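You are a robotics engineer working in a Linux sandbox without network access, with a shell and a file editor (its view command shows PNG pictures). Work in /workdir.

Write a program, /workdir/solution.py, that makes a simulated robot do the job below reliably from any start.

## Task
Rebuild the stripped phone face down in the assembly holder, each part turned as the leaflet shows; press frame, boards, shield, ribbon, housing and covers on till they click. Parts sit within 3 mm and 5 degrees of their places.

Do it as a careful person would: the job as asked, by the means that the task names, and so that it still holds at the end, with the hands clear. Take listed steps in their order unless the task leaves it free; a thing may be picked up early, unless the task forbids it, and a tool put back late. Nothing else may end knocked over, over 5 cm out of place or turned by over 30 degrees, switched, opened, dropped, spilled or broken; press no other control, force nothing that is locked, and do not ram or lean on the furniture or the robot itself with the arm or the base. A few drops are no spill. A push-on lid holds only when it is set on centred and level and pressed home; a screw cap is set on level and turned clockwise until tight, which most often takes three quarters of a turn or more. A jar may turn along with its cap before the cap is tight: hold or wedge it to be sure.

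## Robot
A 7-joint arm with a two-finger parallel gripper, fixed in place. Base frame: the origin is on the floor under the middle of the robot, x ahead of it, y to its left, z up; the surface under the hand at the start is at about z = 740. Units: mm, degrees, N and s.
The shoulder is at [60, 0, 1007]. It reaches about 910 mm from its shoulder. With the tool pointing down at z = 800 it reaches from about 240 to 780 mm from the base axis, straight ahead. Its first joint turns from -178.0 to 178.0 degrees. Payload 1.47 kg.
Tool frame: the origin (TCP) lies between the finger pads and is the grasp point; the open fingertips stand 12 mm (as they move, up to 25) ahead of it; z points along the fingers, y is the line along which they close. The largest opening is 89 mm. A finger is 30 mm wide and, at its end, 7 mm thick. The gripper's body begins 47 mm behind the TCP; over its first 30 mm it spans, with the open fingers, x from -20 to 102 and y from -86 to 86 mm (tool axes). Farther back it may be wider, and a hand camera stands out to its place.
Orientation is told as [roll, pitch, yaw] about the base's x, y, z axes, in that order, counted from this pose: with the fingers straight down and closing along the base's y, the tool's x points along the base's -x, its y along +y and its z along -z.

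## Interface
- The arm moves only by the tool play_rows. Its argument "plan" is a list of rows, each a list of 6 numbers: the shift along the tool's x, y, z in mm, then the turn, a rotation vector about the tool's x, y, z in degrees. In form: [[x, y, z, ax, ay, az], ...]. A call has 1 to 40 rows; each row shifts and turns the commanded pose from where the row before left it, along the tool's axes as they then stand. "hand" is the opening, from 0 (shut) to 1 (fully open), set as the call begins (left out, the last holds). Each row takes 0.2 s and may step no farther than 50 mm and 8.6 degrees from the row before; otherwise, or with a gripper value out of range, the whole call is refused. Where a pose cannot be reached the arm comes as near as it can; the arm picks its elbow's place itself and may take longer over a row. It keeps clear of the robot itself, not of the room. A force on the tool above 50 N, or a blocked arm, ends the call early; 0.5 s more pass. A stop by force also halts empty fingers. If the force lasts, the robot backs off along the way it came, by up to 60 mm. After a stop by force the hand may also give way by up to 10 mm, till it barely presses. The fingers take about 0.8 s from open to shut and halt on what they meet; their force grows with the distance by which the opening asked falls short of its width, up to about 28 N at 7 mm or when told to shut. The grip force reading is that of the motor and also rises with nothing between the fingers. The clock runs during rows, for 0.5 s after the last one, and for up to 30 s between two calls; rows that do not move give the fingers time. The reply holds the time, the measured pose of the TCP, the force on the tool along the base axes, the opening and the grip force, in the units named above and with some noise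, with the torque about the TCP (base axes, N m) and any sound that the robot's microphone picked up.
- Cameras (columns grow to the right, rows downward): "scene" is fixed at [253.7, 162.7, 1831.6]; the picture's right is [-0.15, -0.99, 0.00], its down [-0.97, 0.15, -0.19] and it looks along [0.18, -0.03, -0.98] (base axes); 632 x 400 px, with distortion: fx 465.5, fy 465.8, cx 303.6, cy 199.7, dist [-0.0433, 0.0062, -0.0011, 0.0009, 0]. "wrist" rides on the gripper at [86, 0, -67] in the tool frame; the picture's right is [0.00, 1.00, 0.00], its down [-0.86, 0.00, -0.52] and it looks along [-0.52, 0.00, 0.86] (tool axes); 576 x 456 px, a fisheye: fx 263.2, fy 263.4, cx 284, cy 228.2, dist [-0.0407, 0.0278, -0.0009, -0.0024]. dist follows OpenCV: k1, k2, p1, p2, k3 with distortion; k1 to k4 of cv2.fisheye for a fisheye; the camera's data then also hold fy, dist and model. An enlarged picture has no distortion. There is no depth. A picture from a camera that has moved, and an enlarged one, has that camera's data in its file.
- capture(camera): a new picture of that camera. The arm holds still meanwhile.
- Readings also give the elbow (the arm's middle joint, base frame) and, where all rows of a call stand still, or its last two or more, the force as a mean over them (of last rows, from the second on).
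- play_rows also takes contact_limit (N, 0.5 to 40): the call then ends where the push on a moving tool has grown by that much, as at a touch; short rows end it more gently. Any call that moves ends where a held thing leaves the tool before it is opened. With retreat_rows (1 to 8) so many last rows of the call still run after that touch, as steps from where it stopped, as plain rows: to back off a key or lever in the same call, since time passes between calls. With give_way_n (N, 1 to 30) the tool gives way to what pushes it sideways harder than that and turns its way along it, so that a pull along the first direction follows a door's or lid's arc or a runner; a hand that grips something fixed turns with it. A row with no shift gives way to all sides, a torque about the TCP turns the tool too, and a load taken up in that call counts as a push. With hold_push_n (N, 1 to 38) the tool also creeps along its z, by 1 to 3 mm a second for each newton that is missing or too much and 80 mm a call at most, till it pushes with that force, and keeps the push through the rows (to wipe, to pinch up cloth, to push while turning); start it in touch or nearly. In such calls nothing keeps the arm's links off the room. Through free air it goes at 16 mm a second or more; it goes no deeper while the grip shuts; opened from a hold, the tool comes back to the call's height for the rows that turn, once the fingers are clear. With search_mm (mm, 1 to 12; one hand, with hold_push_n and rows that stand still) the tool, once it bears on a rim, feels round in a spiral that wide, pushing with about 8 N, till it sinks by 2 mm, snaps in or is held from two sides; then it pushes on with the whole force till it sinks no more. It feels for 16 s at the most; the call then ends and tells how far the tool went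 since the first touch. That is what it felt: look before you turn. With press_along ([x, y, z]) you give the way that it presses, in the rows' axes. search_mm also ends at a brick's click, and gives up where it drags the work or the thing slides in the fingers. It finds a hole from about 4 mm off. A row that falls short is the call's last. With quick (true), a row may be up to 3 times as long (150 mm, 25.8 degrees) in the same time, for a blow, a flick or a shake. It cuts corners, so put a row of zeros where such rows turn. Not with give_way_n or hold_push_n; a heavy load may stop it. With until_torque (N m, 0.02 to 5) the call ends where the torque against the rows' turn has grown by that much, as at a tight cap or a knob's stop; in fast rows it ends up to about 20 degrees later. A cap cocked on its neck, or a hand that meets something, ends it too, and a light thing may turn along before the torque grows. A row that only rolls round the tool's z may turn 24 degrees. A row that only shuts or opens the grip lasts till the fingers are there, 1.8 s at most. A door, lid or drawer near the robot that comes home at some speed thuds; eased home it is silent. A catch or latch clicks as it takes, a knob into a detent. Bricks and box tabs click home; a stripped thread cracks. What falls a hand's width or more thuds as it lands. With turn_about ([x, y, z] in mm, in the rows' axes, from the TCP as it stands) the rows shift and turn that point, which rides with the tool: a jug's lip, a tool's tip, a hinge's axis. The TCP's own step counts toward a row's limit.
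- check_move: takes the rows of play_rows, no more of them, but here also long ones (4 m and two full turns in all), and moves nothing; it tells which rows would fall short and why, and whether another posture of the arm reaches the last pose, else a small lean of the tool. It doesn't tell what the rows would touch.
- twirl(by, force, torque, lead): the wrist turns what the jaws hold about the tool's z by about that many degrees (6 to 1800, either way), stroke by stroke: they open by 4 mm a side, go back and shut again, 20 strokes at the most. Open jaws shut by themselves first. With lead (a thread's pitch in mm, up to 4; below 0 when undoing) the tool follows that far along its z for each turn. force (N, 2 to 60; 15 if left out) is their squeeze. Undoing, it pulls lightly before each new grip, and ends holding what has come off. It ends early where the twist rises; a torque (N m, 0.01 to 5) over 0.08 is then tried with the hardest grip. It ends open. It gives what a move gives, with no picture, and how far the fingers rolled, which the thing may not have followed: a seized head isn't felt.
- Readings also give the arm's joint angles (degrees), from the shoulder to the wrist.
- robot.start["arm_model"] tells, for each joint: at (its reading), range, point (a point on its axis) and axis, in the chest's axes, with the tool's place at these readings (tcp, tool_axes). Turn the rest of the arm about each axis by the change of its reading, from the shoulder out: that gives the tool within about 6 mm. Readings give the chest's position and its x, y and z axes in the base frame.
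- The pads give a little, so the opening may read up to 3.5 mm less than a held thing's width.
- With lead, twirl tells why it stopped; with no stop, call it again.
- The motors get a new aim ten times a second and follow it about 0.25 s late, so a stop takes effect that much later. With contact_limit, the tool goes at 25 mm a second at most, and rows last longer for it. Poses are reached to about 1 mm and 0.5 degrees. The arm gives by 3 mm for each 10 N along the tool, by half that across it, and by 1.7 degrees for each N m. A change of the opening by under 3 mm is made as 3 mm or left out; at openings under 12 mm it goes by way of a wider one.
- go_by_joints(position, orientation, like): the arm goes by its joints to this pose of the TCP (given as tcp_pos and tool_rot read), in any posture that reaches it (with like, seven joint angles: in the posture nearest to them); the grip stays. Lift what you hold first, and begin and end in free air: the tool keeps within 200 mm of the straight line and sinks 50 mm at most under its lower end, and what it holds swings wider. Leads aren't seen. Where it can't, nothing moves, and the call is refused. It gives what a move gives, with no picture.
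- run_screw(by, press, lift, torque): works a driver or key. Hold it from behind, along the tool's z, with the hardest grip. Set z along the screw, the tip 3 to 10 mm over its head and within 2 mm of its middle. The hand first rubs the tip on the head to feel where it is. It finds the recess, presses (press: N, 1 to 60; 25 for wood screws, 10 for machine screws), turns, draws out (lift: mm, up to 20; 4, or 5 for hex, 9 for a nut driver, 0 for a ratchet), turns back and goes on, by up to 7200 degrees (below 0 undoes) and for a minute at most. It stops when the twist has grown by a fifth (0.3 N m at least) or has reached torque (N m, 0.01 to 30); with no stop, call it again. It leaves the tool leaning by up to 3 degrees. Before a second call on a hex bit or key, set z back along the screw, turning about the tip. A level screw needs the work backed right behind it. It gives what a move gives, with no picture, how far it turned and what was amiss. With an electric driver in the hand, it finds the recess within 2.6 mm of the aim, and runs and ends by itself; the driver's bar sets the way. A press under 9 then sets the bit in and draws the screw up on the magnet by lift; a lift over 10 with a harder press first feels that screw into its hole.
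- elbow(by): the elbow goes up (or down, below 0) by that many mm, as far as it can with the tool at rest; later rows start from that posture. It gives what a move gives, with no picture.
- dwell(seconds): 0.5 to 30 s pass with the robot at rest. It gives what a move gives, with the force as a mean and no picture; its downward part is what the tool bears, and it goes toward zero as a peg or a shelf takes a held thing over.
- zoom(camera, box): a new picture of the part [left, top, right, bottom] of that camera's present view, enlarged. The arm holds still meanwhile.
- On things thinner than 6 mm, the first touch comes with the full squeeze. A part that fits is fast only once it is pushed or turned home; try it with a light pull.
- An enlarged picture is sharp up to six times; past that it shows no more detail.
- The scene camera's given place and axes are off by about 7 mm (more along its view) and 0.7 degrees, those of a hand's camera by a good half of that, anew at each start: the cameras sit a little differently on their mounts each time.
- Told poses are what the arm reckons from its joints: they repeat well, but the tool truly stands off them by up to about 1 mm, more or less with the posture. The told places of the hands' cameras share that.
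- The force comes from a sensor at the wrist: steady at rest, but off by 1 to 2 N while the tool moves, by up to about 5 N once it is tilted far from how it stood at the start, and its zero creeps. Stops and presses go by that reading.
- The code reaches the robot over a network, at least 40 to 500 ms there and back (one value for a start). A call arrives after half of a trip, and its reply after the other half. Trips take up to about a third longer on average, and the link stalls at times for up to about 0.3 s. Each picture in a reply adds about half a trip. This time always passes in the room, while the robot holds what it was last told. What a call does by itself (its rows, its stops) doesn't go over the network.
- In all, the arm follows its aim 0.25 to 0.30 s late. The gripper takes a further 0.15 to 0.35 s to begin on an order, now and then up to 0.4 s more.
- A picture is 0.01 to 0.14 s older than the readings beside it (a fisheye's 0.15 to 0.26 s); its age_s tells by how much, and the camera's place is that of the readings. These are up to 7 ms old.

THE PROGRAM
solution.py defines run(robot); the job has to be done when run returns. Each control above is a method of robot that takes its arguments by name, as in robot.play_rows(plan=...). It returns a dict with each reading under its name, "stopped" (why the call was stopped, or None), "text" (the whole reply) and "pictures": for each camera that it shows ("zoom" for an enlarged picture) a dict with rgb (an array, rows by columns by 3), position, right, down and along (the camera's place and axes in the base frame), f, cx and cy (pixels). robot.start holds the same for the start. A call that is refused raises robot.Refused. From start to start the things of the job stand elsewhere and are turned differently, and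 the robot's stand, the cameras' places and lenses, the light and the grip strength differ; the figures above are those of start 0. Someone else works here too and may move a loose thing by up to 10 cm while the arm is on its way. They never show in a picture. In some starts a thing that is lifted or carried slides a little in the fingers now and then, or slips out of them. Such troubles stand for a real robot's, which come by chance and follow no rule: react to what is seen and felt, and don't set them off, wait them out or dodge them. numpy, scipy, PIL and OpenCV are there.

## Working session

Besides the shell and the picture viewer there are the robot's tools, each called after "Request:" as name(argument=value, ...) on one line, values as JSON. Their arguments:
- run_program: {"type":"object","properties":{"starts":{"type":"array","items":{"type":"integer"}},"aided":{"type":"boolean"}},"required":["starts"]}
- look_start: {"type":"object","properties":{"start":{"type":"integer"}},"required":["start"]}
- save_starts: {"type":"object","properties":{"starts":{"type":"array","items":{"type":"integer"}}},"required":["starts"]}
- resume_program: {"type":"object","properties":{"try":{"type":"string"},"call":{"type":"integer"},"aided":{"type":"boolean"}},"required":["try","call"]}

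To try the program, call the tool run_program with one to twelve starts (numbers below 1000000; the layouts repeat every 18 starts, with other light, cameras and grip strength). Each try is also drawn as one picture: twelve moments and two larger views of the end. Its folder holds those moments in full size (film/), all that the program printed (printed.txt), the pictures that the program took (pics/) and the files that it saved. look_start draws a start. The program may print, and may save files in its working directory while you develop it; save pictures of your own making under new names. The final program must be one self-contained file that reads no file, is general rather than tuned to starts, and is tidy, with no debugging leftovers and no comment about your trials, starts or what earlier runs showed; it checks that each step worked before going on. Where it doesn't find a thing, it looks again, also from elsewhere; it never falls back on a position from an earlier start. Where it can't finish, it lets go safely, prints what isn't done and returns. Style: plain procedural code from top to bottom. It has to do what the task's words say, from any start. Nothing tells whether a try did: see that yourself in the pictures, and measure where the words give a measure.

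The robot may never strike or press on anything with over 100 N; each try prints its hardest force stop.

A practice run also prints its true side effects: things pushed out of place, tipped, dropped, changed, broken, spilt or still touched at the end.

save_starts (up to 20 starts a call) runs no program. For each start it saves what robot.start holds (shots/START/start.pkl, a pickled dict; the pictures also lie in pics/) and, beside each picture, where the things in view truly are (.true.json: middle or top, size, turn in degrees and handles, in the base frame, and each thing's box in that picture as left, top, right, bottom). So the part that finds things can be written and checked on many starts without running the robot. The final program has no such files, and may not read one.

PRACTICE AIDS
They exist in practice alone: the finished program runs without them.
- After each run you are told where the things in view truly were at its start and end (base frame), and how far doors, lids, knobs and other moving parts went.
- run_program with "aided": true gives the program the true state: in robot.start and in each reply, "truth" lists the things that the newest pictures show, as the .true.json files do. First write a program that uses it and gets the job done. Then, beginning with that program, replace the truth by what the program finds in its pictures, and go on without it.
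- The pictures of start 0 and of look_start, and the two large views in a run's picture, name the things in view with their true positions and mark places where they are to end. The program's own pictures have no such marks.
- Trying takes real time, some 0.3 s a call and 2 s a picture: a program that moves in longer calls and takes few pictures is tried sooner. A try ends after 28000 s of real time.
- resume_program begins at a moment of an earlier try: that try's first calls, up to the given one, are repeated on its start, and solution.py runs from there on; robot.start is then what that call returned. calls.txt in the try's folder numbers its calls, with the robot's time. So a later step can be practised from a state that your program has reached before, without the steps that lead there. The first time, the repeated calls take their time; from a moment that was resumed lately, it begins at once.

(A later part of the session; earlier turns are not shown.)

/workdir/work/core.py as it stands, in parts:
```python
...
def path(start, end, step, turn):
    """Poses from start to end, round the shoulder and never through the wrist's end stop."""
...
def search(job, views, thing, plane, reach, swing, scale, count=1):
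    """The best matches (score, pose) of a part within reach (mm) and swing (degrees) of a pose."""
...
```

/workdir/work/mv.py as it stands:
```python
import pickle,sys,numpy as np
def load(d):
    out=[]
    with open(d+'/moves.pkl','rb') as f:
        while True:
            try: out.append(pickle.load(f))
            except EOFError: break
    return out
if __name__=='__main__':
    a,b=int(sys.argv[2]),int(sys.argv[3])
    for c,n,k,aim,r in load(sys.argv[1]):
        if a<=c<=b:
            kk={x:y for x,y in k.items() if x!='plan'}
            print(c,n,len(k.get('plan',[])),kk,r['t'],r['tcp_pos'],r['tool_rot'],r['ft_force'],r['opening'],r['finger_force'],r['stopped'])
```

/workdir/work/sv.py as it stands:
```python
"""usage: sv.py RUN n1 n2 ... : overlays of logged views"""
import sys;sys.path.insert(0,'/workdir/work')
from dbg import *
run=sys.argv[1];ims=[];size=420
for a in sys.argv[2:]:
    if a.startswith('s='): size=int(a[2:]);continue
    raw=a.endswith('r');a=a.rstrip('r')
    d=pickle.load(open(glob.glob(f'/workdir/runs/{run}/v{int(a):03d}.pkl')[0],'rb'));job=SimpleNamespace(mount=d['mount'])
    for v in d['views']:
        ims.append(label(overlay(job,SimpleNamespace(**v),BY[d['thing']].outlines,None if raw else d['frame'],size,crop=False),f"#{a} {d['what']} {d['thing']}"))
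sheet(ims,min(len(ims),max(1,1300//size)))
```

```bash
cd /workdir; python3 - <<'E'
import glob,re,collections,numpy as np
D=collections.defaultdict(list);T=collections.defaultdict(list)
for d in sorted(glob.glob('runs/03[34578]_*')):
    for l in open(d+'/log.txt'):
        m=re.search(r' placed ([a-z ]+) (\d) \((\S+) (\S+) (\S+) \| (\S+) \| (\S+) (\S+)\).*tilt (\d+)',l)
        if m:
            v=list(map(float,m.groups()[2:]))
            if v[-1]==0 and abs(v[2])<.7: D[m.group(1)].append(v[:4])
            elif v[-1]>4 and m.group(2)=='1': T[m.group(1)].append(v)
np.set_printoptions(precision=2,suppress=True,linewidth=160)
for k,v in D.items():
    v=np.array(v);print('%-16s'%k,len(v),'mean',v.mean(0),'sd',v.std(0),'min',v.min(0)[:2],'max',v.max(0)[:2])
for k,v in T.items(): print(k,np.array(v))
E
grep -h -A6 "held vibration motor" runs/035*/log.txt | grep -E "held|down|placed" | cut -c12-120 | head -50
```

```text
screen           21 mean [-0.04 -0.09  0.21 -0.04] sd [0.22 0.26 0.15 0.12] min [-0.32 -0.49] max [0.38 0.28]
frame            20 mean [-0.09 -0.47  0.16 -0.04] sd [0.21 0.09 0.16 0.15] min [-0.35 -0.74] max [ 0.26 -0.3 ]
small board      15 mean [-0.02  0.02  0.26 -0.04] sd [0.15 0.08 0.21 0.91] min [-0.37 -0.19] max [0.28 0.16]
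gold camera      15 mean [-0.   -0.08  0.15  0.01] sd [0.16 0.24 0.19 0.43] min [-0.25 -0.39] max [0.26 0.36]
large camera     19 mean [-0.13 -0.03  0.29 -0.09] sd [0.23 0.24 0.18 0.57] min [-0.52 -0.48] max [0.28 0.4 ]
selfie camera    17 mean [-0.05  0.02 -0.1   0.06] sd [0.3  0.33 0.26 0.46] min [-0.46 -0.52] max [0.57 0.51]
vibration motor  16 mean [-0.05  0.12 -0.01  0.04] sd [0.29 0.34 0.21 0.25] min [-0.52 -0.92] max [0.42 0.54]
large board      18 mean [ 0.    0.    0.25 -0.03] sd [0.09 0.07 0.22 0.53] min [-0.11 -0.13] max [0.31 0.17]
ear speaker      16 mean [-0.01 -0.08 -0.   -0.01] sd [0.29 0.31 0.22 0.38] min [-0.48 -0.56] max [0.68 0.52]
loudspeaker      18 mean [-0.08  0.04 -0.04 -0.06] sd [0.18 0.27 0.18 0.5 ] min [-0.38 -0.48] max [0.36 0.5 ]
headphone jack   18 mean [-0.06  0.04  0.02 -0.09] sd [0.22 0.28 0.2  0.71] min [-0.39 -0.48] max [0.3  0.47]
battery          19 mean [ 0.09 -0.02  0.01 -0.05] sd [0.21 0.24 0.18 0.25] min [-0.3  -0.54] max [0.47 0.44]
shield           13 mean [-0.    0.01  0.21  0.03] sd [0.13 0.07 0.31 0.97] min [-0.19 -0.06] max [0.29 0.12]
housing          14 mean [ 0.04 -0.47 -0.   -0.01] sd [0.23 0.14 0.11 0.15] min [-0.33 -0.74] max [ 0.45 -0.2 ]
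back plate       12 mean [-0.07 -0.42  0.42  0.13] sd [0.25 0.11 0.1  0.26] min [-0.44 -0.68] max [ 0.26 -0.27]
lens cover       11 mean [-0.11 -0.12  0.21  0.35] sd [0.32 0.1  0.27 0.59] min [-0.82 -0.26] max [0.11 0.07]
ribbon           11 mean [ 0.02 -0.36  0.43 -0.02] sd [0.52 0.53 0.2  0.46] min [-0.88 -1.47] max [1.04 0.29]
gold camera [[-0.22  1.76  1.12  0.22 14.6   0.2  15.  ]]
vibration motor [[-0.46 -0.02  0.8   0.04 -1.8  20.4  23.  ]
 [-0.9   0.56  1.53 -0.31 -0.1  -0.1  21.  ]
 [ 0.    0.43  1.96  0.08  5.4  -8.4  28.  ]
 [-0.39  0.06  0.9  -0.57  2.2  22.7  22.  ]
 [-0.61 -0.01  0.14 -0.49 -0.1  -0.1  23.  ]]
selfie camera [[-0.06 -0.19  0.6   1.04 -9.7  -0.8  19.  ]]
loudspeaker [[-1.19  0.31  1.05 -0.15 -0.3   7.5   8.  ]]
ear speaker [[-1.25 -0.18  0.74  0.54 -1.    7.8   8.  ]]
headphone jack [[ 0.48  0.1   0.65 -4.73 -0.4  25.4  26.  ]]
held vibration motor 0.89 0.89 (0.12 -0.14 -18.68 | 0.04 | 2.0 2.0) #57
held vibration motor 0.91 0.91 (0.15 -0.48 -19.03 | 0.07 | 1.5 3.2) #58
down False (-0.01 -0.08 4.86 | -0.29 | 1.8 3.2) [0.6, 0.2, 0.2]
held vibration motor 0.92 0.93 (0.29 -0.21 -18.55 | 0.00 | 1.6 0.2) #57
held vibration motor 0.96 0.96 (0.29 -0.53 -18.78 | 0.03 | 1.5 1.1) #58
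down False (-0.06 0.06 5.00 | 0.09 | 1.6 1.0) [0.1, 0.1, -0.1]
held vibration motor 0.94 0.94 (-0.23 -0.58 -18.66 | -0.01 | 1.8 -0.5) #60
held vibration motor 0.94 0.94 (-0.24 -0.92 -18.88 | -0.03 | 1.9 -1.1) #61
down True (-0.11 0.20 4.55 | -0.12 | 1.8 -1.2) [-0.2, 0.3, 0.5]
held vibration motor 0.99 0.99 (0.55 -0.05 -18.94 | 0.03 | 1.9 1.8) #57
held vibration motor 1.00 1.00 (0.54 -0.45 -18.79 | 0.01 | 1.7 1.2) #58
down False (-0.26 0.44 4.57 | 0.09 | 1.6 1.1) [0.3, 0.5, -0.1]
held vibration motor 0.98 0.98 (0.04 -0.63 -18.57 | 0.00 | 1.5 0.2) #60
held vibration motor 0.95 0.95 (0.02 -0.93 -18.87 | 0.02 | 1.7 0.7) #61
down False (0.02 0.00 4.47 | -0.15 | 1.7 0.8) [-0.4, 0.1, 0.2]
held vibration motor 0.89 0.89 (-0.39 -0.09 -18.59 | 0.01 | 1.5 0.4) #60
held vibration motor 0.94 0.94 (-0.37 -0.37 -18.82 | 0.01 | 1.7 0.6) #61
down False (-0.17 0.60 5.08 | -0.32 | 1.6 0.5) [0.0, 0.4, 0.3]
held vibration motor 0.59 0.91 (0.01 1.00 -18.50 | 0.01 | 1.7 0.8) #66
held vibration motor 0.83 0.84 (0.11 0.70 -18.73 | 0.04 | 1.4 2.1) #67
down False (0.09 -0.44 5.14 | -0.18 | 1.4 2.0) [-0.1, -0.2, 0.4]
held vibration motor 0.93 0.93 (0.62 -0.13 -18.59 | 0.02 | 1.9 1.3) #63
held vibration motor 0.96 0.97 (0.62 -0.47 -18.89 | 0.04 | 2.1 1.8) #64
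down False (0.07 -0.05 4.75 | 0.27 | 2.0 1.7) [-0.3, 0.0, -0.4]
held vibration motor 0.91 0.91 (-0.11 0.02 -18.59 | -0.04 | 2.1 -2.0) #57
held vibration motor 0.98 0.98 (-0.20 -0.39 -18.90 | -0.09 | 1.9 -3.2) #58
down False (0.05 -0.15 5.11 | -0.36 | 1.8 -3.3) [-0.3, 0.4, -0.3]
held vibration motor 0.90 0.90 (0.11 0.77 -18.49 | 0.02 | 1.7 1.5) #58
held vibration motor 0.88 0.88 (0.06 0.53 -18.76 | 0.02 | 1.3 1.5) #59
down False (-0.11 -0.05 5.11 | 0.14 | 1.2 1.3) [0.7, 0.9, -0.1]
held vibration motor 0.89 0.89 (-0.06 -0.49 -18.73 | 0.03 | 1.8 1.7) #59
held vibration motor 0.91 0.89 (0.04 -0.79 -18.92 | 0.06 | 1.6 2.8) #60
down False (-0.01 0.20 4.97 | 0.10 | 1.6 2.9) [0.5, 0.5, 1.0]
```

```bash
cd /workdir; F='spot|base|settle|inspect|guesses|drag\?'; echo r; awk '$1>=727 && $1<=790' runs/038_start10/log.txt | grep -v -E "$F" | cut -c1-130 | head -30; echo s; awk '$1>=1103 && $1<=1166' runs/038_start10/log.txt | grep -v -E "$F" | cut -c1-130 | head -24; echo o; awk '$1>=381 && $1<=470' runs/038_start9/log.txt | grep -v -E "base|settle|side" | cut -c1-150 | head -16
```

```text
r
 727  1645 LANDED vibration motor TRUE tilt 0 z [740.0, 745.0] yaw 0.4 at [-71. -60.] #87
 731  1653 sight vibration motor 0.82 0.98 (275.52 413.51 744.82 | -44.36 | -0.2 -0.1) #88
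 731  1653 grip (0.00 0.00 -4.52 | 90.00 | 0.0 0.0) True 21.62
 733  1663 SHORT 5.45 4.52
 733  1663 NOPICK stopped in row 14: the force on the tool changed by as much as was asked; the commanded pose now lies on the row
 738  1672 sight vibration motor 0.86 0.86 (275.59 413.64 745.02 | -42.67 | -0.0 -0.1) #89
 738  1672 grip (0.00 0.00 -4.72 | -90.00 | 0.0 0.0) True 21.43
 740  1682 SHORT 5.45 4.72
 740  1682 NOPICK stopped in row 14: the force on the tool changed by as much as was asked; the commanded pose now lies on the row
 745  1695 sight vibration motor 0.84 1.00 (275.45 413.56 744.61 | -44.25 | -0.1 0.0) #90
 745  1695 grip (0.00 0.00 -2.86 | 0.00 | 0.0 0.0) True 28.27
 747  1702 SHORT 3.79 2.86
 747  1702 NOPICK stopped in row 14: the force on the tool changed by as much as was asked; the commanded pose now lies on the row
 752  1712 sight vibration motor 0.85 1.00 (275.62 413.57 744.99 | -44.00 | -0.3 -0.1) #91
 752  1712 grip (-6.00 0.00 -4.69 | 90.00 | 0.0 0.0) True 32.93
 754  1722 SHORT 5.45 4.69
 754  1722 NOPICK stopped in row 14: the force on the tool changed by as much as was asked; the commanded pose now lies on the row
 759  1732 sight vibration motor 0.85 0.94 (275.51 413.52 744.90 | -43.23 | -0.0 -0.0) #92
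 759  1732 grip (-6.00 0.00 -4.60 | -90.00 | 0.0 0.0) True 32.96
 761  1742 SHORT 5.45 4.60
 761  1742 NOPICK stopped in row 14: the force on the tool changed by as much as was asked; the commanded pose now lies on the row
 766  1754 sight vibration motor 0.85 0.98 (275.54 413.62 744.89 | -43.87 | -0.1 -0.0) #93
 766  1754 grip (0.00 11.17 -0.24 | 0.00 | 12.0 0.0) True 42.96
 768  1762 SHORT 3.95 3.36
 768  1762 NOPICK stopped in row 13: the force on the tool changed by as much as was asked; the commanded pose now lies on the row
 773  1772 sight vibration motor 0.84 0.98 (275.57 413.89 745.30 | -44.02 | -0.0 -0.1) #94
 773  1772 grip (0.00 -6.00 -3.54 | 0.00 | 0.0 0.0) False 45.58
 775  1780 SHORT 3.89 3.54
 775  1780 NOPICK stopped in row 14: the force on the tool changed by as much as was asked; the commanded pose now lies on the row
 780  1790 sight vibration motor 0.83 0.97 (275.50 413.75 745.18 | -44.00 | -0.1 -0.0) #95
s
1103  2489 LANDED shield TRUE tilt 0 z [740.0, 743.0] yaw -11.8 at [-66. -45.] #142
1107  2497 sight shield 0.35 0.96 (289.83 419.85 743.21 | -56.65 | -0.1 -0.2) #143
1107  2497 grip (-9.00 0.00 -2.91 | 90.00 | 0.0 0.0) True 30.80
1109  2507 SHORT 4.98 2.91
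1109  2507 NOPICK stopped in row 14: the force on the tool changed by as much as was asked; the commanded pose now lies on the row
1114  2516 sight shield 0.63 0.98 (289.77 419.92 743.26 | -56.67 | -0.1 -0.1) #144
1114  2516 grip (-9.00 0.00 -2.96 | -90.00 | 0.0 0.0) True 30.88
1116  2526 SHORT 5.18 2.96
1116  2526 NOPICK stopped in row 14: the force on the tool changed by as much as was asked; the commanded pose now lies on the row
1121  2539 sight shield 0.66 0.85 (289.73 419.79 743.16 | -56.75 | -0.0 -0.0) #145
1121  2539 grip (-9.00 0.00 -2.86 | 90.00 | 0.0 0.0) True 60.84
1123  2550 SHORT 5.18 2.86
1123  2550 NOPICK stopped in row 14: the force on the tool changed by as much as was asked; the commanded pose now lies on the row
1128  2559 sight shield 0.64 0.98 (289.82 419.72 742.80 | -56.59 | -0.2 -0.2) #146
1128  2559 grip (-9.00 0.00 -2.50 | -90.00 | 0.0 0.0) True 61.01
1130  2569 SHORT 5.08 2.50
1130  2569 NOPICK stopped in row 14: the force on the tool changed by as much as was asked; the commanded pose now lies on the row
1135  2582 sight shield 0.65 0.78 (289.60 420.50 743.69 | -56.68 | 0.0 0.1) #147
1135  2582 grip (-8.00 0.00 -3.39 | 90.00 | 0.0 0.0) True 88.60
1137  2593 SHORT 5.08 3.39
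1137  2593 NOPICK stopped in row 14: the force on the tool changed by as much as was asked; the commanded pose now lies on the row
1142  2602 sight shield 0.63 0.98 (289.63 419.96 742.98 | -56.65 | -0.2 -0.2) #148
1142  2602 grip (-9.00 0.00 -2.68 | -90.00 | 0.0 0.0) True 91.74
1144  2612 SHORT 5.18 2.68
o
 381   756 spot small board 0.25 (347.06 363.01 750.20 | -31.18 | 0.0 0.0)
 381   756 sight small board 0.25 0.35 (347.77 363.09 750.93 | -31.36 | -0.0 -0.0) #34
 381   756 FAIL small board TRUE tilt 26 z [740.0, 758.0] yaw -2.9 at [ 63. -46.] ^^^^^^   File "solution.py", line 1476, in install     frame = locat
 382   756 TEXT ['out of reach, approached as far as the arm can: row 9 (row 9: joint 1 at its end (1 is at the shoulder); short by 19.0 mm and 7.0 de
 383   760 TEXT ['out of reach, approached as far as the arm can: row 2 (row 2: joint 1 at its end (1 is at the shoulder); short by 5.0 mm and 3.0 deg
 384   761 TEXT ['out of reach, approached as far as the arm can: row 2 (row 2: joint 1 at its end (1 is at the shoulder); short by 6.0 mm and 4.0 deg
 385   762 TEXT ['out of reach, approached as far as the arm can: row 1 (row 1: joint 1 at its end (1 is at the shoulder); short by 5.0 mm and 2.0 deg
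 386   763 TEXT ['out of reach, approached as far as the arm can: row 2 (row 2: joint 1 at its end (1 is at the shoulder); short by 5.0 mm and 3.0 deg
 387   764 TEXT ['out of reach, approached as far as the arm can: row 2 (row 2: joint 1 at its end (1 is at the shoulder); short by 6.0 mm and 4.0 deg
 388   765 TEXT ['out of reach, approached as far as the arm can: row 1 (row 1: joint 1 at its end (1 is at the shoulder); short by 6.0 mm and 2.0 deg
 389   766 TEXT ['out of reach, approached as far as the arm can: row 2 (row 2: joint 1 at its end (1 is at the shoulder); short by 6.0 mm and 4.0 deg
 390   767 TEXT ['out of reach, approached as far as the arm can: row 2 (row 2: joint 1 at its end (1 is at the shoulder); short by 7.0 mm and 4.0 deg
 391   768 TEXT ['out of reach, approached as far as the arm can: row 1 (row 1: joint 1 at its end (1 is at the shoulder); short by 8.0 mm and 0.0 deg
 392   769 TEXT ['out of reach, approached as far as the arm can: row 2 (row 2: joint 1 at its end (1 is at the shoulder); short by 13.0 mm and 5.0 de
 393   770 TEXT ['out of reach, approached as far as the arm can: row 2 (row 2: joint 1 at its end (1 is at the shoulder); short by 8.0 mm and 4.0 deg
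 394   771 TEXT ['out of reach, approached as far as the arm can: row 2 (row 2: joint 1 at its end (1 is at the shoulder); short by 7.0 mm and 4.0 deg
```

```bash
cd /workdir; F='spot|base|settle|inspect|guesses|drag\?'; echo e; awk '$1>=295 && $1<=345' runs/038_start12/log.txt | grep -v -E "$F" | cut -c1-130 | head -16; echo g; awk '$1>=102 && $1<=194' runs/038_start13/log.txt | grep -v -E "$F" | cut -c1-130 | head -40; echo h; awk '$1>=447 && $1<=676' runs/038_start16/log.txt | grep -v -E "$F" | cut -c1-130 | head -40
```

```text
e
 295   614 LANDED ear speaker TRUE tilt 0 z [750.0, 755.0] yaw 33.2 at [-55.  66.] #41
 299   622 sight ear speaker 0.92 0.95 (555.46 453.74 754.65 | -11.59 | -0.1 0.2) #42
 299   622 grip (0.00 11.17 -1.23 | 0.00 | 12.0 0.0) True 24.26
 302   633 gripped 16.10 27.90 [-0.1, 0.4, 0.1]
 303   633 held ear speaker 1.00 1.00 (0.10 -8.57 -19.59 | 0.13 | -10.7 -0.7) #43
 306   637 held ear speaker 1.00 1.00 (0.14 -8.35 -19.35 | 0.15 | -10.7 -0.7) #44
 315   650 down False (0.23 -0.35 10.09 | -0.18 | 1.1 -0.6) [0.2, -0.3, -0.1]
 321   662 sight ear speaker 0.40 0.47 (603.21 398.40 763.26 | -45.35 | 2.1 -0.3) #45
 327   674 sight ear speaker 0.34 0.49 (605.14 400.99 767.81 | -45.20 | 16.4 -0.0) #46
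 331   684 sight ear speaker 0.34 0.48 (602.97 398.85 763.42 | -47.95 | 3.1 3.7) #47
g
 102   207 LANDED frame TRUE tilt 8 z [745.0, 759.0] yaw -3.8 at [-243.   23.] #8
 106   215 sight frame 0.35 0.73 (248.77 555.99 753.53 | -49.22 | -0.2 7.3) #9
 106   215 grip (0.00 -7.00 -2.22 | 0.00 | 0.0 0.0) True 11.99
 110   230 gripped 54.40 1.00 [0.7, -0.3, 4.9]
 111   232 NOPICK None
 116   244 sight frame 0.39 0.70 (250.23 555.26 753.43 | -49.72 | -0.1 7.1) #10
 116   244 grip (0.00 -48.00 -2.35 | 0.00 | 0.0 0.0) True 14.79
 120   258 gripped 50.30 0.60 [0.2, -0.7, 3.1]
 121   260 NOPICK None
 126   271 sight frame 0.33 0.77 (246.11 557.12 753.93 | -56.97 | -0.1 7.7) #11
 126   271 grip (0.00 0.00 -2.27 | 0.00 | 0.0 0.0) True 11.46
 129   284 gripped 54.10 0.70 [0.3, -0.3, 5.3]
 130   287 NOPICK None
 135   298 sight frame 0.37 0.75 (247.20 556.76 753.75 | -57.23 | -0.2 7.6) #12
 135   298 grip (0.00 -48.00 -2.35 | 0.00 | 0.0 0.0) True 14.78
 140   314 gripped 54.10 0.50 [-0.2, 0.4, 3.0]
 141   316 NOPICK None
 146   327 sight frame 0.37 0.77 (247.80 553.84 753.50 | -53.98 | -0.2 7.2) #13
 146   327 grip (0.00 -50.00 -2.39 | 0.00 | 0.0 0.0) True 16.03
 149   340 gripped 54.10 0.10 [0.2, -0.2, 2.1]
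 150   342 NOPICK None
 155   353 sight frame 0.38 0.73 (244.00 556.75 753.78 | -60.06 | -0.1 7.8) #14
 155   353 grip (0.00 -51.00 -2.20 | 0.00 | 0.0 0.0) True 17.06
 163   374 gripped 54.10 0.90 [0.0, 0.1, 2.6]
 164   376 NOPICK None
 169   387 sight frame 0.37 0.74 (244.41 553.37 753.69 | -55.45 | -0.0 7.4) #15
 169   387 grip (0.00 -7.00 -2.28 | 0.00 | 0.0 0.0) True 11.86
 172   399 gripped 54.40 0.30 [0.4, -0.1, 5.4]
 173   402 NOPICK None
 178   413 sight frame 0.39 0.71 (245.16 551.78 753.36 | -57.47 | -0.2 7.1) #16
 178   413 grip (0.00 -52.00 -2.33 | 0.00 | 0.0 0.0) True 17.45
 181   426 gripped 54.10 0.10 [0.7, -0.3, 2.7]
 182   428 NOPICK None
 187   439 sight frame 0.38 0.74 (245.34 551.75 753.65 | -57.29 | -0.1 7.1) #17
 187   439 grip (0.00 52.17 0.90 | 0.00 | 12.0 0.0) True 29.57
 190   451 gripped 65.60 28.10 [0.4, 0.3, 1.4]
 191   451 held frame 0.94 0.94 (0.53 -51.49 -10.22 | -0.10 | -11.9 0.6) #18
 193   453 TEXT ['stopped in row 7: the held thing left the tool; the commanded pose is now the measured one']
 194   457 LOST frame (366.49 502.81 809.12 | -51.97 | 11.7 4.0) 53.60
 194   457 FAIL frame TRUE tilt 6 z [745.0, 763.0] yaw -21.8 at [-215.   20.] raceback (most recent call last):   File "solution.p
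h
 447  1359 LANDED gold camera TRUE tilt 90 z [740.0, 751.0] yaw -8.3 at [-81.  72.] #51
 479  1419 sight gold camera 0.14 0.35 (557.71 165.26 751.54 | -130.92 | -0.1 0.0) #52
 481  1426 side? 0 0.86 (464.80 -98.82 754.00 | -89.00 | 0.0 0.0)
 485  1442 sight gold camera 0.56 0.68 (465.99 -100.85 757.79 | -85.99 | -16.2 -4.9) #53
 485  1442 side? 0 0.66 (583.59 -11.62 754.00 | -87.00 | 0.0 0.0)
 489  1453 sight gold camera 0.49 0.46 (580.69 -14.78 747.79 | -89.97 | -7.9 0.2) #54
 489  1453 side? None 0.58 (524.06 -144.95 748.60 | -94.27 | 0.0 0.0)
 493  1470 sight gold camera 0.49 0.51 (523.13 -141.69 752.98 | -89.72 | -0.1 -0.4) #55
 493  1470 side? None 0.55 (587.79 -144.83 748.60 | -86.09 | 0.0 0.0)
 497  1480 sight gold camera 0.50 0.49 (587.76 -143.54 756.91 | -89.07 | -1.0 -8.8) #56
 521  1521 sight gold camera 0.16 0.43 (558.14 165.00 751.88 | -35.42 | -10.2 26.5) #57
 525  1531 sight gold camera 0.12 0.35 (476.25 143.32 760.41 | -91.15 | -0.1 -0.3) #58
 527  1537 side? 0 0.86 (571.03 109.17 754.00 | -71.00 | 0.0 0.0)
 531  1549 sight gold camera 0.82 0.78 (570.39 107.62 749.81 | -67.31 | 0.2 0.1) #59
 533  1553 face 0.15 (570.39 107.62 749.81 | -67.31 | 0.0 0.0) #60
 535  1561 face 0.45 (570.39 107.62 749.81 | 112.69 | 0.0 0.0) #61
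 535  1561 grip (-10.17 0.00 -2.77 | 90.00 | 12.0 0.0) False 25.74
 538  1573 gripped 6.00 27.30 [0.1, -0.1, -0.2]
 542  1588 aside gold camera (361.73 69.69 751.00 | -89.83 | 0.0 0.0) (362.34 69.52 749.70 | -90.10 | 0.0 0.1)
 548  1601 sight gold camera 0.82 0.95 (362.22 69.47 750.91 | -89.41 | -0.1 0.5) #62
 550  1604 face 0.34 (362.22 69.47 750.91 | -89.41 | 0.0 0.0) #63
 552  1612 face 0.11 (362.22 69.47 750.91 | 90.59 | 0.0 0.0) #64
 552  1612 side? 0 0.84 (464.96 -100.46 754.00 | -93.00 | 0.0 0.0)
 556  1626 sight gold camera 0.60 0.65 (466.32 -100.88 758.27 | -90.77 | -16.2 2.1) #65
 556  1626 side? None 0.57 (523.39 -142.76 748.60 | -175.73 | 0.0 0.0)
 560  1640 sight gold camera 0.47 0.50 (523.26 -141.68 752.95 | -179.73 | 0.2 -0.1) #66
 560  1640 side? None 0.57 (587.83 -142.34 748.60 | 176.09 | 0.0 0.0)
 564  1651 sight gold camera 0.61 0.40 (587.68 -141.70 753.60 | 0.20 | 0.6 -0.2) #67
 596  1708 sight gold camera 0.14 0.39 (556.64 165.34 751.15 | -90.87 | -6.8 -23.8) #68
 602  1724 side? 0 0.87 (363.84 69.57 754.00 | -89.00 | 0.0 0.0)
 606  1737 sight gold camera 0.84 0.86 (362.23 69.26 750.98 | -89.76 | -0.1 -0.0) #69
 608  1741 face 0.32 (362.23 69.26 750.98 | -89.76 | 0.0 0.0) #70
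 610  1748 face 0.11 (362.23 69.26 750.98 | 90.24 | 0.0 0.0) #71
 610  1748 side? 0 0.87 (465.31 -102.89 754.00 | -89.00 | 0.0 0.0)
 614  1763 sight gold camera 0.59 0.68 (465.71 -100.73 757.27 | -83.85 | -16.3 -8.9) #72
 614  1763 side? None 0.56 (523.20 -141.92 748.60 | 176.27 | 0.0 0.0)
 618  1776 sight gold camera 0.61 0.51 (524.27 -142.34 753.50 | 2.34 | -17.2 24.5) #73
 618  1776 side? None 0.56 (583.85 -14.32 748.60 | 176.27 | 0.0 0.0)
 622  1787 sight gold camera 0.44 0.50 (584.62 -14.04 750.26 | 0.14 | 0.0 -0.0) #74
 646  1828 sight gold camera 0.13 0.34 (557.76 165.12 751.51 | -129.27 | 0.0 -0.0) #75
```

```bash
cd /workdir; python3 work/sv.py 038_start10 s=430 87r 142r 57r 103r; cp work/t.png work/t2.png; python3 work/sv.py 038_start1 s=430 79r 109r 12r; python3 - <<'E'
import cv2,numpy as np
a=cv2.imread('/workdir/work/t2.png');b=cv2.imread('/workdir/work/t.png')
print(a.shape,b.shape)
w=max(a.shape[1],b.shape[1])
cv2.imwrite('/workdir/work/t.png',np.vstack([np.pad(x,((0,0),(0,w-x.shape[1]),(0,0))) for x in (a,b)]))
E
python3 - <<'E'
import sys,glob,numpy as np
sys.path.insert(0,'/workdir/work')
from mv import load
J=[]
for d in glob.glob('/workdir/runs/035_*'):
    for c,n,k,aim,r in load(d):
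        if c>2:
            j=np.array(r['joint angles']);b=np.degrees(np.arctan2(r['tcp_pos'][1],r['tcp_pos'][0]-60));j[0]-=b;J.append(j)
J=np.array(J);print(np.percentile(J,[0,0.5,5,50,95,99.5,100],axis=0).round())
import pickle
s=pickle.load(open('/workdir/shots/0/start.pkl','rb'));print([j['range'] for j in s['arm_model']['joints']] if 'joints' in s['arm_model'] else s['arm_model'])
E
```

```text
(860, 1290, 3) (430, 1290, 3)
[[-135.  -40.  -41.   20.  -49.   21. -129.]
 [ -40.  -17.  -31.   60.  -29.   24.  -85.]
 [ -24.   -7.  -16.   92.  -15.   29.  -58.]
 [  -5.   17.    6.  125.   -2.   38.    7.]
 [  16.   39.   26.  155.    6.   53.   45.]
 [  30.   58.   39.  165.   12.   64.   71.]
 [  42.   73.  138.  175.   21.   87.   91.]]
{'at': [88.21, -56.34, -67.16, 119.08, -50.14, 90.64, -145.46], 'range': [[-175.0, 175.0], [-116.0, 118.0], [-175.0, 175.0], [-3.0, 181.0], [-175.0, 175.0], [-95.0, 178.0], [-175.0, 175.0]], 'point': [[60.0, 0.0, 0.0], [60.0, 0.0, 0.0], [52.4, -243.8, 162.4], [101.1, -234.0, 179.4], [416.3, -89.1, 233.5], [416.3, -89.1, 233.5], [479.1, -45.9, 136.6]], 'axis': [[0.0, 0.0, 1.0], [-0.9995, 0.0312, 0.0], [-0.026, -0.8319, 0.5543], [-0.372, 0.5227, 0.7671], [0.8235, 0.5671, 0.0129], [-0.5672, 0.8236, -0.0007], [0.0018, 0.0004, -1.0]], 'slides': [False, False, False, False, False, False, False], 'tcp': [479.4, -45.9, -13.2], 'tool_axes': [[-1.0, -0.0003, -0.0018], [-0.0003, 1.0, 0.0003], [0.0018, 0.0004, -1.0]]}
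```

View /workdir/work/t.png

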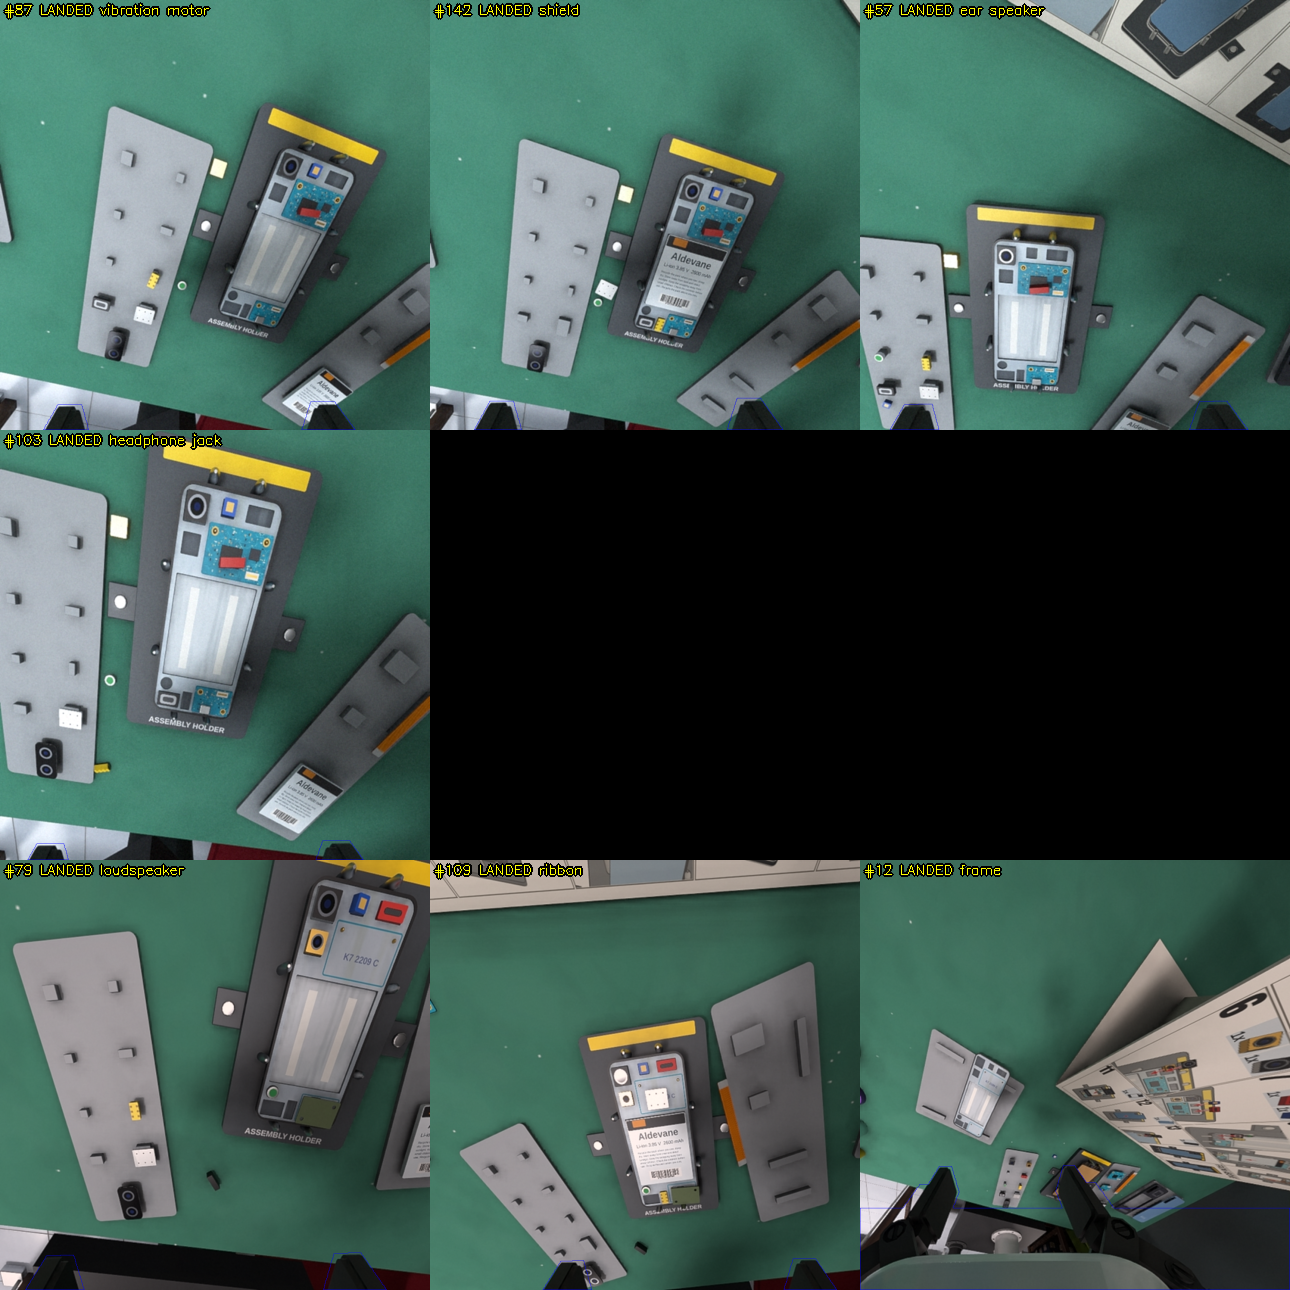

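```bash
cd /workdir; cat work/ov.py | head -30; F='spot|base|settle|inspect|guesses|drag\?'; for x in "1 612 625" "17 428 439" "16 855 871" "10 400 411" "12 650 659" "1 794 802" "16 770 781"; do set -- $x; echo "-- $x"; awk -v a=$2 -v b=$3 '$1>=a && $1<=b' runs/038_start$1/log.txt | grep -v -E "$F" | cut -c1-125 | tail -6; done
```

```text
import sys;sys.path.insert(0,'/workdir/work')
from dbg import *
def loadjob(r,name='survey'):
    job=SimpleNamespace(**pickle.load(open(glob.glob(f'/workdir/runs/{r}/job_{name}.pkl')[0],'rb')));job.log=lambda*a,**k:None
    job.placed=[s for s in STAGES if s.part.name in job.placed];return job
if __name__=='__main__':
    job=loadjob(sys.argv[1]);views=[v for s in job.sectors.values() for v in s]
    c,_,_=plan_view(job,views,at_height(level(job.holder),757)@pose(float(sys.argv[2]),float(sys.argv[3])),(float(sys.argv[4]),float(sys.argv[5])),float(sys.argv[6]))
    cv2.imwrite('/workdir/work/t.png',c[::-1,:,::-1])
-- 1 612 625
 617  1419 sight loudspeaker 0.50 0.68 (388.84 -22.36 766.91 | 179.89 | -29.4 -0.6) #83
 619  1422 face 0.02 (388.84 -22.36 766.91 | 179.89 | 0.0 0.0) #84
 621  1430 face 0.01 (388.84 -22.36 766.91 | -0.11 | 0.0 0.0) #85
 621  1430 side? None 0.82 (378.82 3.09 748.00 | -89.17 | 0.0 0.0)
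 625  1447 sight loudspeaker 0.73 0.68 (386.27 -5.48 763.60 | -90.14 | -6.1 0.2) #86
 625  1447 FAIL loudspeaker TRUE tilt 90 z [740.0, 751.0] yaw -50.8 at [ -54. -141.] File "solution.py", line 1362, in tip_ov
-- 17 428 439
 431  1023 sight selfie camera 0.73 0.61 (392.37 -49.36 768.34 | -87.66 | 0.6 -3.5) #58
 431  1023 side? 0 0.62 (379.43 -35.49 751.00 | -81.86 | 0.0 0.0)
 435  1034 sight selfie camera 0.44 0.47 (383.03 -29.42 738.91 | -91.00 | 17.4 9.5) #59
 435  1034 side? None 0.60 (503.65 -26.64 748.00 | -87.63 | 0.0 0.0)
 439  1048 sight selfie camera 0.45 0.73 (508.12 -22.75 764.13 | -92.40 | -9.8 5.5) #60
 439  1048 FAIL selfie camera TRUE tilt 90 z [765.0, 773.0] yaw 16.0 at [ 22. -55.] le "solution.py", line 1362, in tip_over 
-- 16 855 871
 863  2382 sight vibration motor 0.43 0.42 (516.14 -147.01 762.10 | -91.22 | -2.9 4.8) #109
 863  2382 side? 0 0.81 (597.61 -142.82 752.00 | -88.43 | 0.0 0.0)
 867  2393 sight vibration motor 0.48 0.40 (596.96 -142.94 755.78 | -89.71 | -0.1 -0.1) #110
 867  2393 side? None 0.84 (497.78 -41.66 747.40 | 161.00 | 0.0 0.0)
 871  2408 sight vibration motor 0.47 0.88 (497.75 -41.51 746.20 | -31.65 | -0.2 -0.0) #111
 871  2408 FAIL vibration motor TRUE tilt 180 z [745.0, 750.0] yaw -0.4 at [-124.  -25.]  "solution.py", line 1362, in tip_ov
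-- 10 400 411
 404   971 grip (-6.00 0.00 -5.39 | -90.00 | 0.0 0.0) False 46.02
 406   981 SHORT 5.32 5.39
 406   981 NOPICK stopped in row 14: the force on the tool changed by as much as was asked; the commanded pose now lies on th
 407   983 side? None 0.47 (400.35 493.41 748.60 | -46.27 | 0.0 0.0)
 411   994 sight gold camera 0.45 0.66 (400.90 494.55 750.23 | -44.92 | -0.2 -0.2) #50
 411   994 FAIL gold camera TRUE tilt 180 z [740.0, 746.0] yaw 0.5 at [-71.  44.] File "solution.py", line 1362, in tip_over 
-- 12 650 659
 651  1304 sight vibration motor 0.44 0.40 (645.73 231.69 763.09 | -51.91 | -5.8 4.6) #65
 651  1304 side? 0 0.84 (705.01 287.57 752.00 | -49.86 | 0.0 0.0)
 655  1314 sight vibration motor 0.43 0.30 (690.95 293.28 728.78 | -53.50 | 11.4 15.3) #66
 655  1314 side? None 0.89 (495.26 350.54 747.40 | -55.00 | 0.0 0.0)
 659  1329 sight vibration motor 0.53 0.74 (495.30 350.50 762.38 | -45.14 | 8.7 -4.6) #67
 659  1329 FAIL vibration motor TRUE tilt 92 z [738.0, 751.0] yaw 0.4 at [-74. -29.]  "solution.py", line 1362, in tip_over  
-- 1 794 802
 794  1814 LANDED ribbon TRUE tilt 20 z [742.0, 749.0] yaw 11.9 at [75. -0.] #109
 802  1830 sight ribbon 0.89 0.90 (447.48 -102.46 746.92 | -77.72 | 0.5 19.6) #110
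 802  1830 FAIL ribbon TRUE tilt 20 z [742.0, 749.0] yaw 11.9 at [75. -0.] ^^^^^^^^^^^^^^^^^^^^^^^^^   File "solution.py", li
-- 16 770 781
 771  2158 side? 90 0.61 (545.44 -424.80 759.00 | -86.31 | 0.0 0.0)
 773  2164 side? 90 0.54 (465.95 -99.33 759.00 | -86.31 | 0.0 0.0)
 777  2174 sight ear speaker 0.33 0.50 (466.91 -102.41 758.37 | -90.32 | 3.1 1.6) #98
 777  2174 side? None 0.75 (540.59 47.35 747.60 | -125.20 | 0.0 0.0)
 781  2191 sight ear speaker 0.64 0.65 (543.35 47.87 767.86 | -127.31 | -12.2 10.4) #99
 781  2191 FAIL ear speaker TRUE tilt 36 z [761.0, 772.0] yaw -37.3 at [-22.  44.] File "solution.py", line 1362, in tip_over
```

```bash
cd /workdir; cat work/resume.py work/t_go.py; head -c 600 work/t_state.py; echo; cat work/ed.py; grep -n "selfie" runs/035*/log.txt | grep "tilt 19" | cut -c1-150; sed -n '470,474p' runs/038_start1/calls.txt | cut -c1-120
```

```text
"""usage: resume.py RUN NAME  -> writes work/t_state.py with the job state embedded"""
import sys,pickle,base64,zlib
sys.path.insert(0,'/workdir/work')
run,name=sys.argv[1:3]
d=pickle.load(open(f'/workdir/runs/{run}/job_{name}.pkl','rb'))
d['sectors']={b:[] for b in d['sectors']}
import numpy as np
d.setdefault('clips',0);d['fisheye']=dict(d['fisheye']);d['fisheye']['rgb']=np.zeros_like(d['fisheye']['rgb'])
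open('/workdir/work/t_state.py','w').write('\nimport base64,zlib\n_STATE=pickle.loads(zlib.decompress(base64.b64decode(%r)))\n'%base64.b64encode(zlib.compress(pickle.dumps(d))).decode()+'''
def restore(robot):
    job = _L['job'] = SimpleNamespace(robot=Spy(robot), log=LOG, **_STATE)
    job.placed = [s for s in STAGES if s.part.name in job.placed]
    note(job, robot.start)
    return job
''')
for l in open(f'/workdir/runs/{run}/log.txt'):
    if 'SNAP '+name.replace('_',' ') in l: print(l)
def run(robot):
    job = restore(robot)
    try:
        for stage in STAGES:
            if stage not in job.placed:
                install(job, stage); snapshot(job, stage.part.name)
    except Exception:
        LOG(traceback.format_exc()[-600:])

import base64,zlib
_STATE=pickle.loads(zlib.decompress(base64.b64decode('eJzs3AmcXGWV//8AYVdEFExCls7a+76vVb13rb3W0lXVW5JOOnvIwiZKQNk0uLaO447bqDMqjAs6jnbccEFBxwVFZ4QRGxAdQBFBB/yfc55bnaAEmgR/4//1+rxfN53q29XVt6ur7vee5zn3Hlj4lvSJC8wrpvMOnrppy96pyUsmp/WT03bv2rtl35ZdO6cPnrdz/47dl5SMbdi1Z7Jkx/7t+7ZM7Nkzccn0wReM7ZncsGvn3n179m/YN/3m6YMn2z2nD566c6O7y5unQwuumm4/Yf30NdMD03mhE0InXTU9derBkzfuu2T3pH7LiZvqpq+71n31pIMnNE1Ho9Hgn4V9CC3YN73+uvZFto1vu8Bv/z807v/Ot8XSN/mn5csHT96zZfPUvumpU6ZO1582deaRP+sl8t3Tj54y9rZwzOd+1Yd8ExWxsoKPVPrsuxdu3HXRzmf45jvO+W3r7Zse8HkPMvNvgRecWHjNXe6bT57Yvmvn5mf47uy9i9uXPvDfNQ0z3qPN2HefsG
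import glob
def sub(a,b,n=1):
    hits=[f for f in sorted(glob.glob('/workdir/src/*.py')) if a in open(f).read()]
    assert len(hits)==1,(hits,a)
    s=open(hits[0]).read()
    assert n!=1 or s.count(a)==1,(s.count(a),a)
    open(hits[0],'w').write(s.replace(a,b))
def func(name,new):
    """replace a whole top-level function"""
    import re
    hits=[f for f in sorted(glob.glob('/workdir/src/*.py')) if re.search(r'^def %s\('%name,open(f).read(),re.M)]
    assert len(hits)==1,(hits,name)
    s=open(hits[0]).read()
    i=re.search(r'^def %s\('%name,s,re.M).start()
    m=re.search(r'\n\n\n(?=\S)',s[i:])
    j=i+m.start() if m else len(s.rstrip('\n'))
    if new.strip(): s=s[:i]+new.strip('\n')+s[j:]
    else: s=s[:i-3]+s[j:]
    open(hits[0],'w').write(s)
runs/035_start38/log.txt:177: 253   547 placed selfie camera 1 (-0.06 -0.19 0.60 | 1.04 | -9.7 -0.8) 0 TRUE tilt 19 z [761.0, 769.0] yaw -0.0
470 1088.5 s play_rows
471 1088.6 s zoom
472 1092.6 s play_rows
473 1092.6 s zoom
474 1097.5 s play_rows
```

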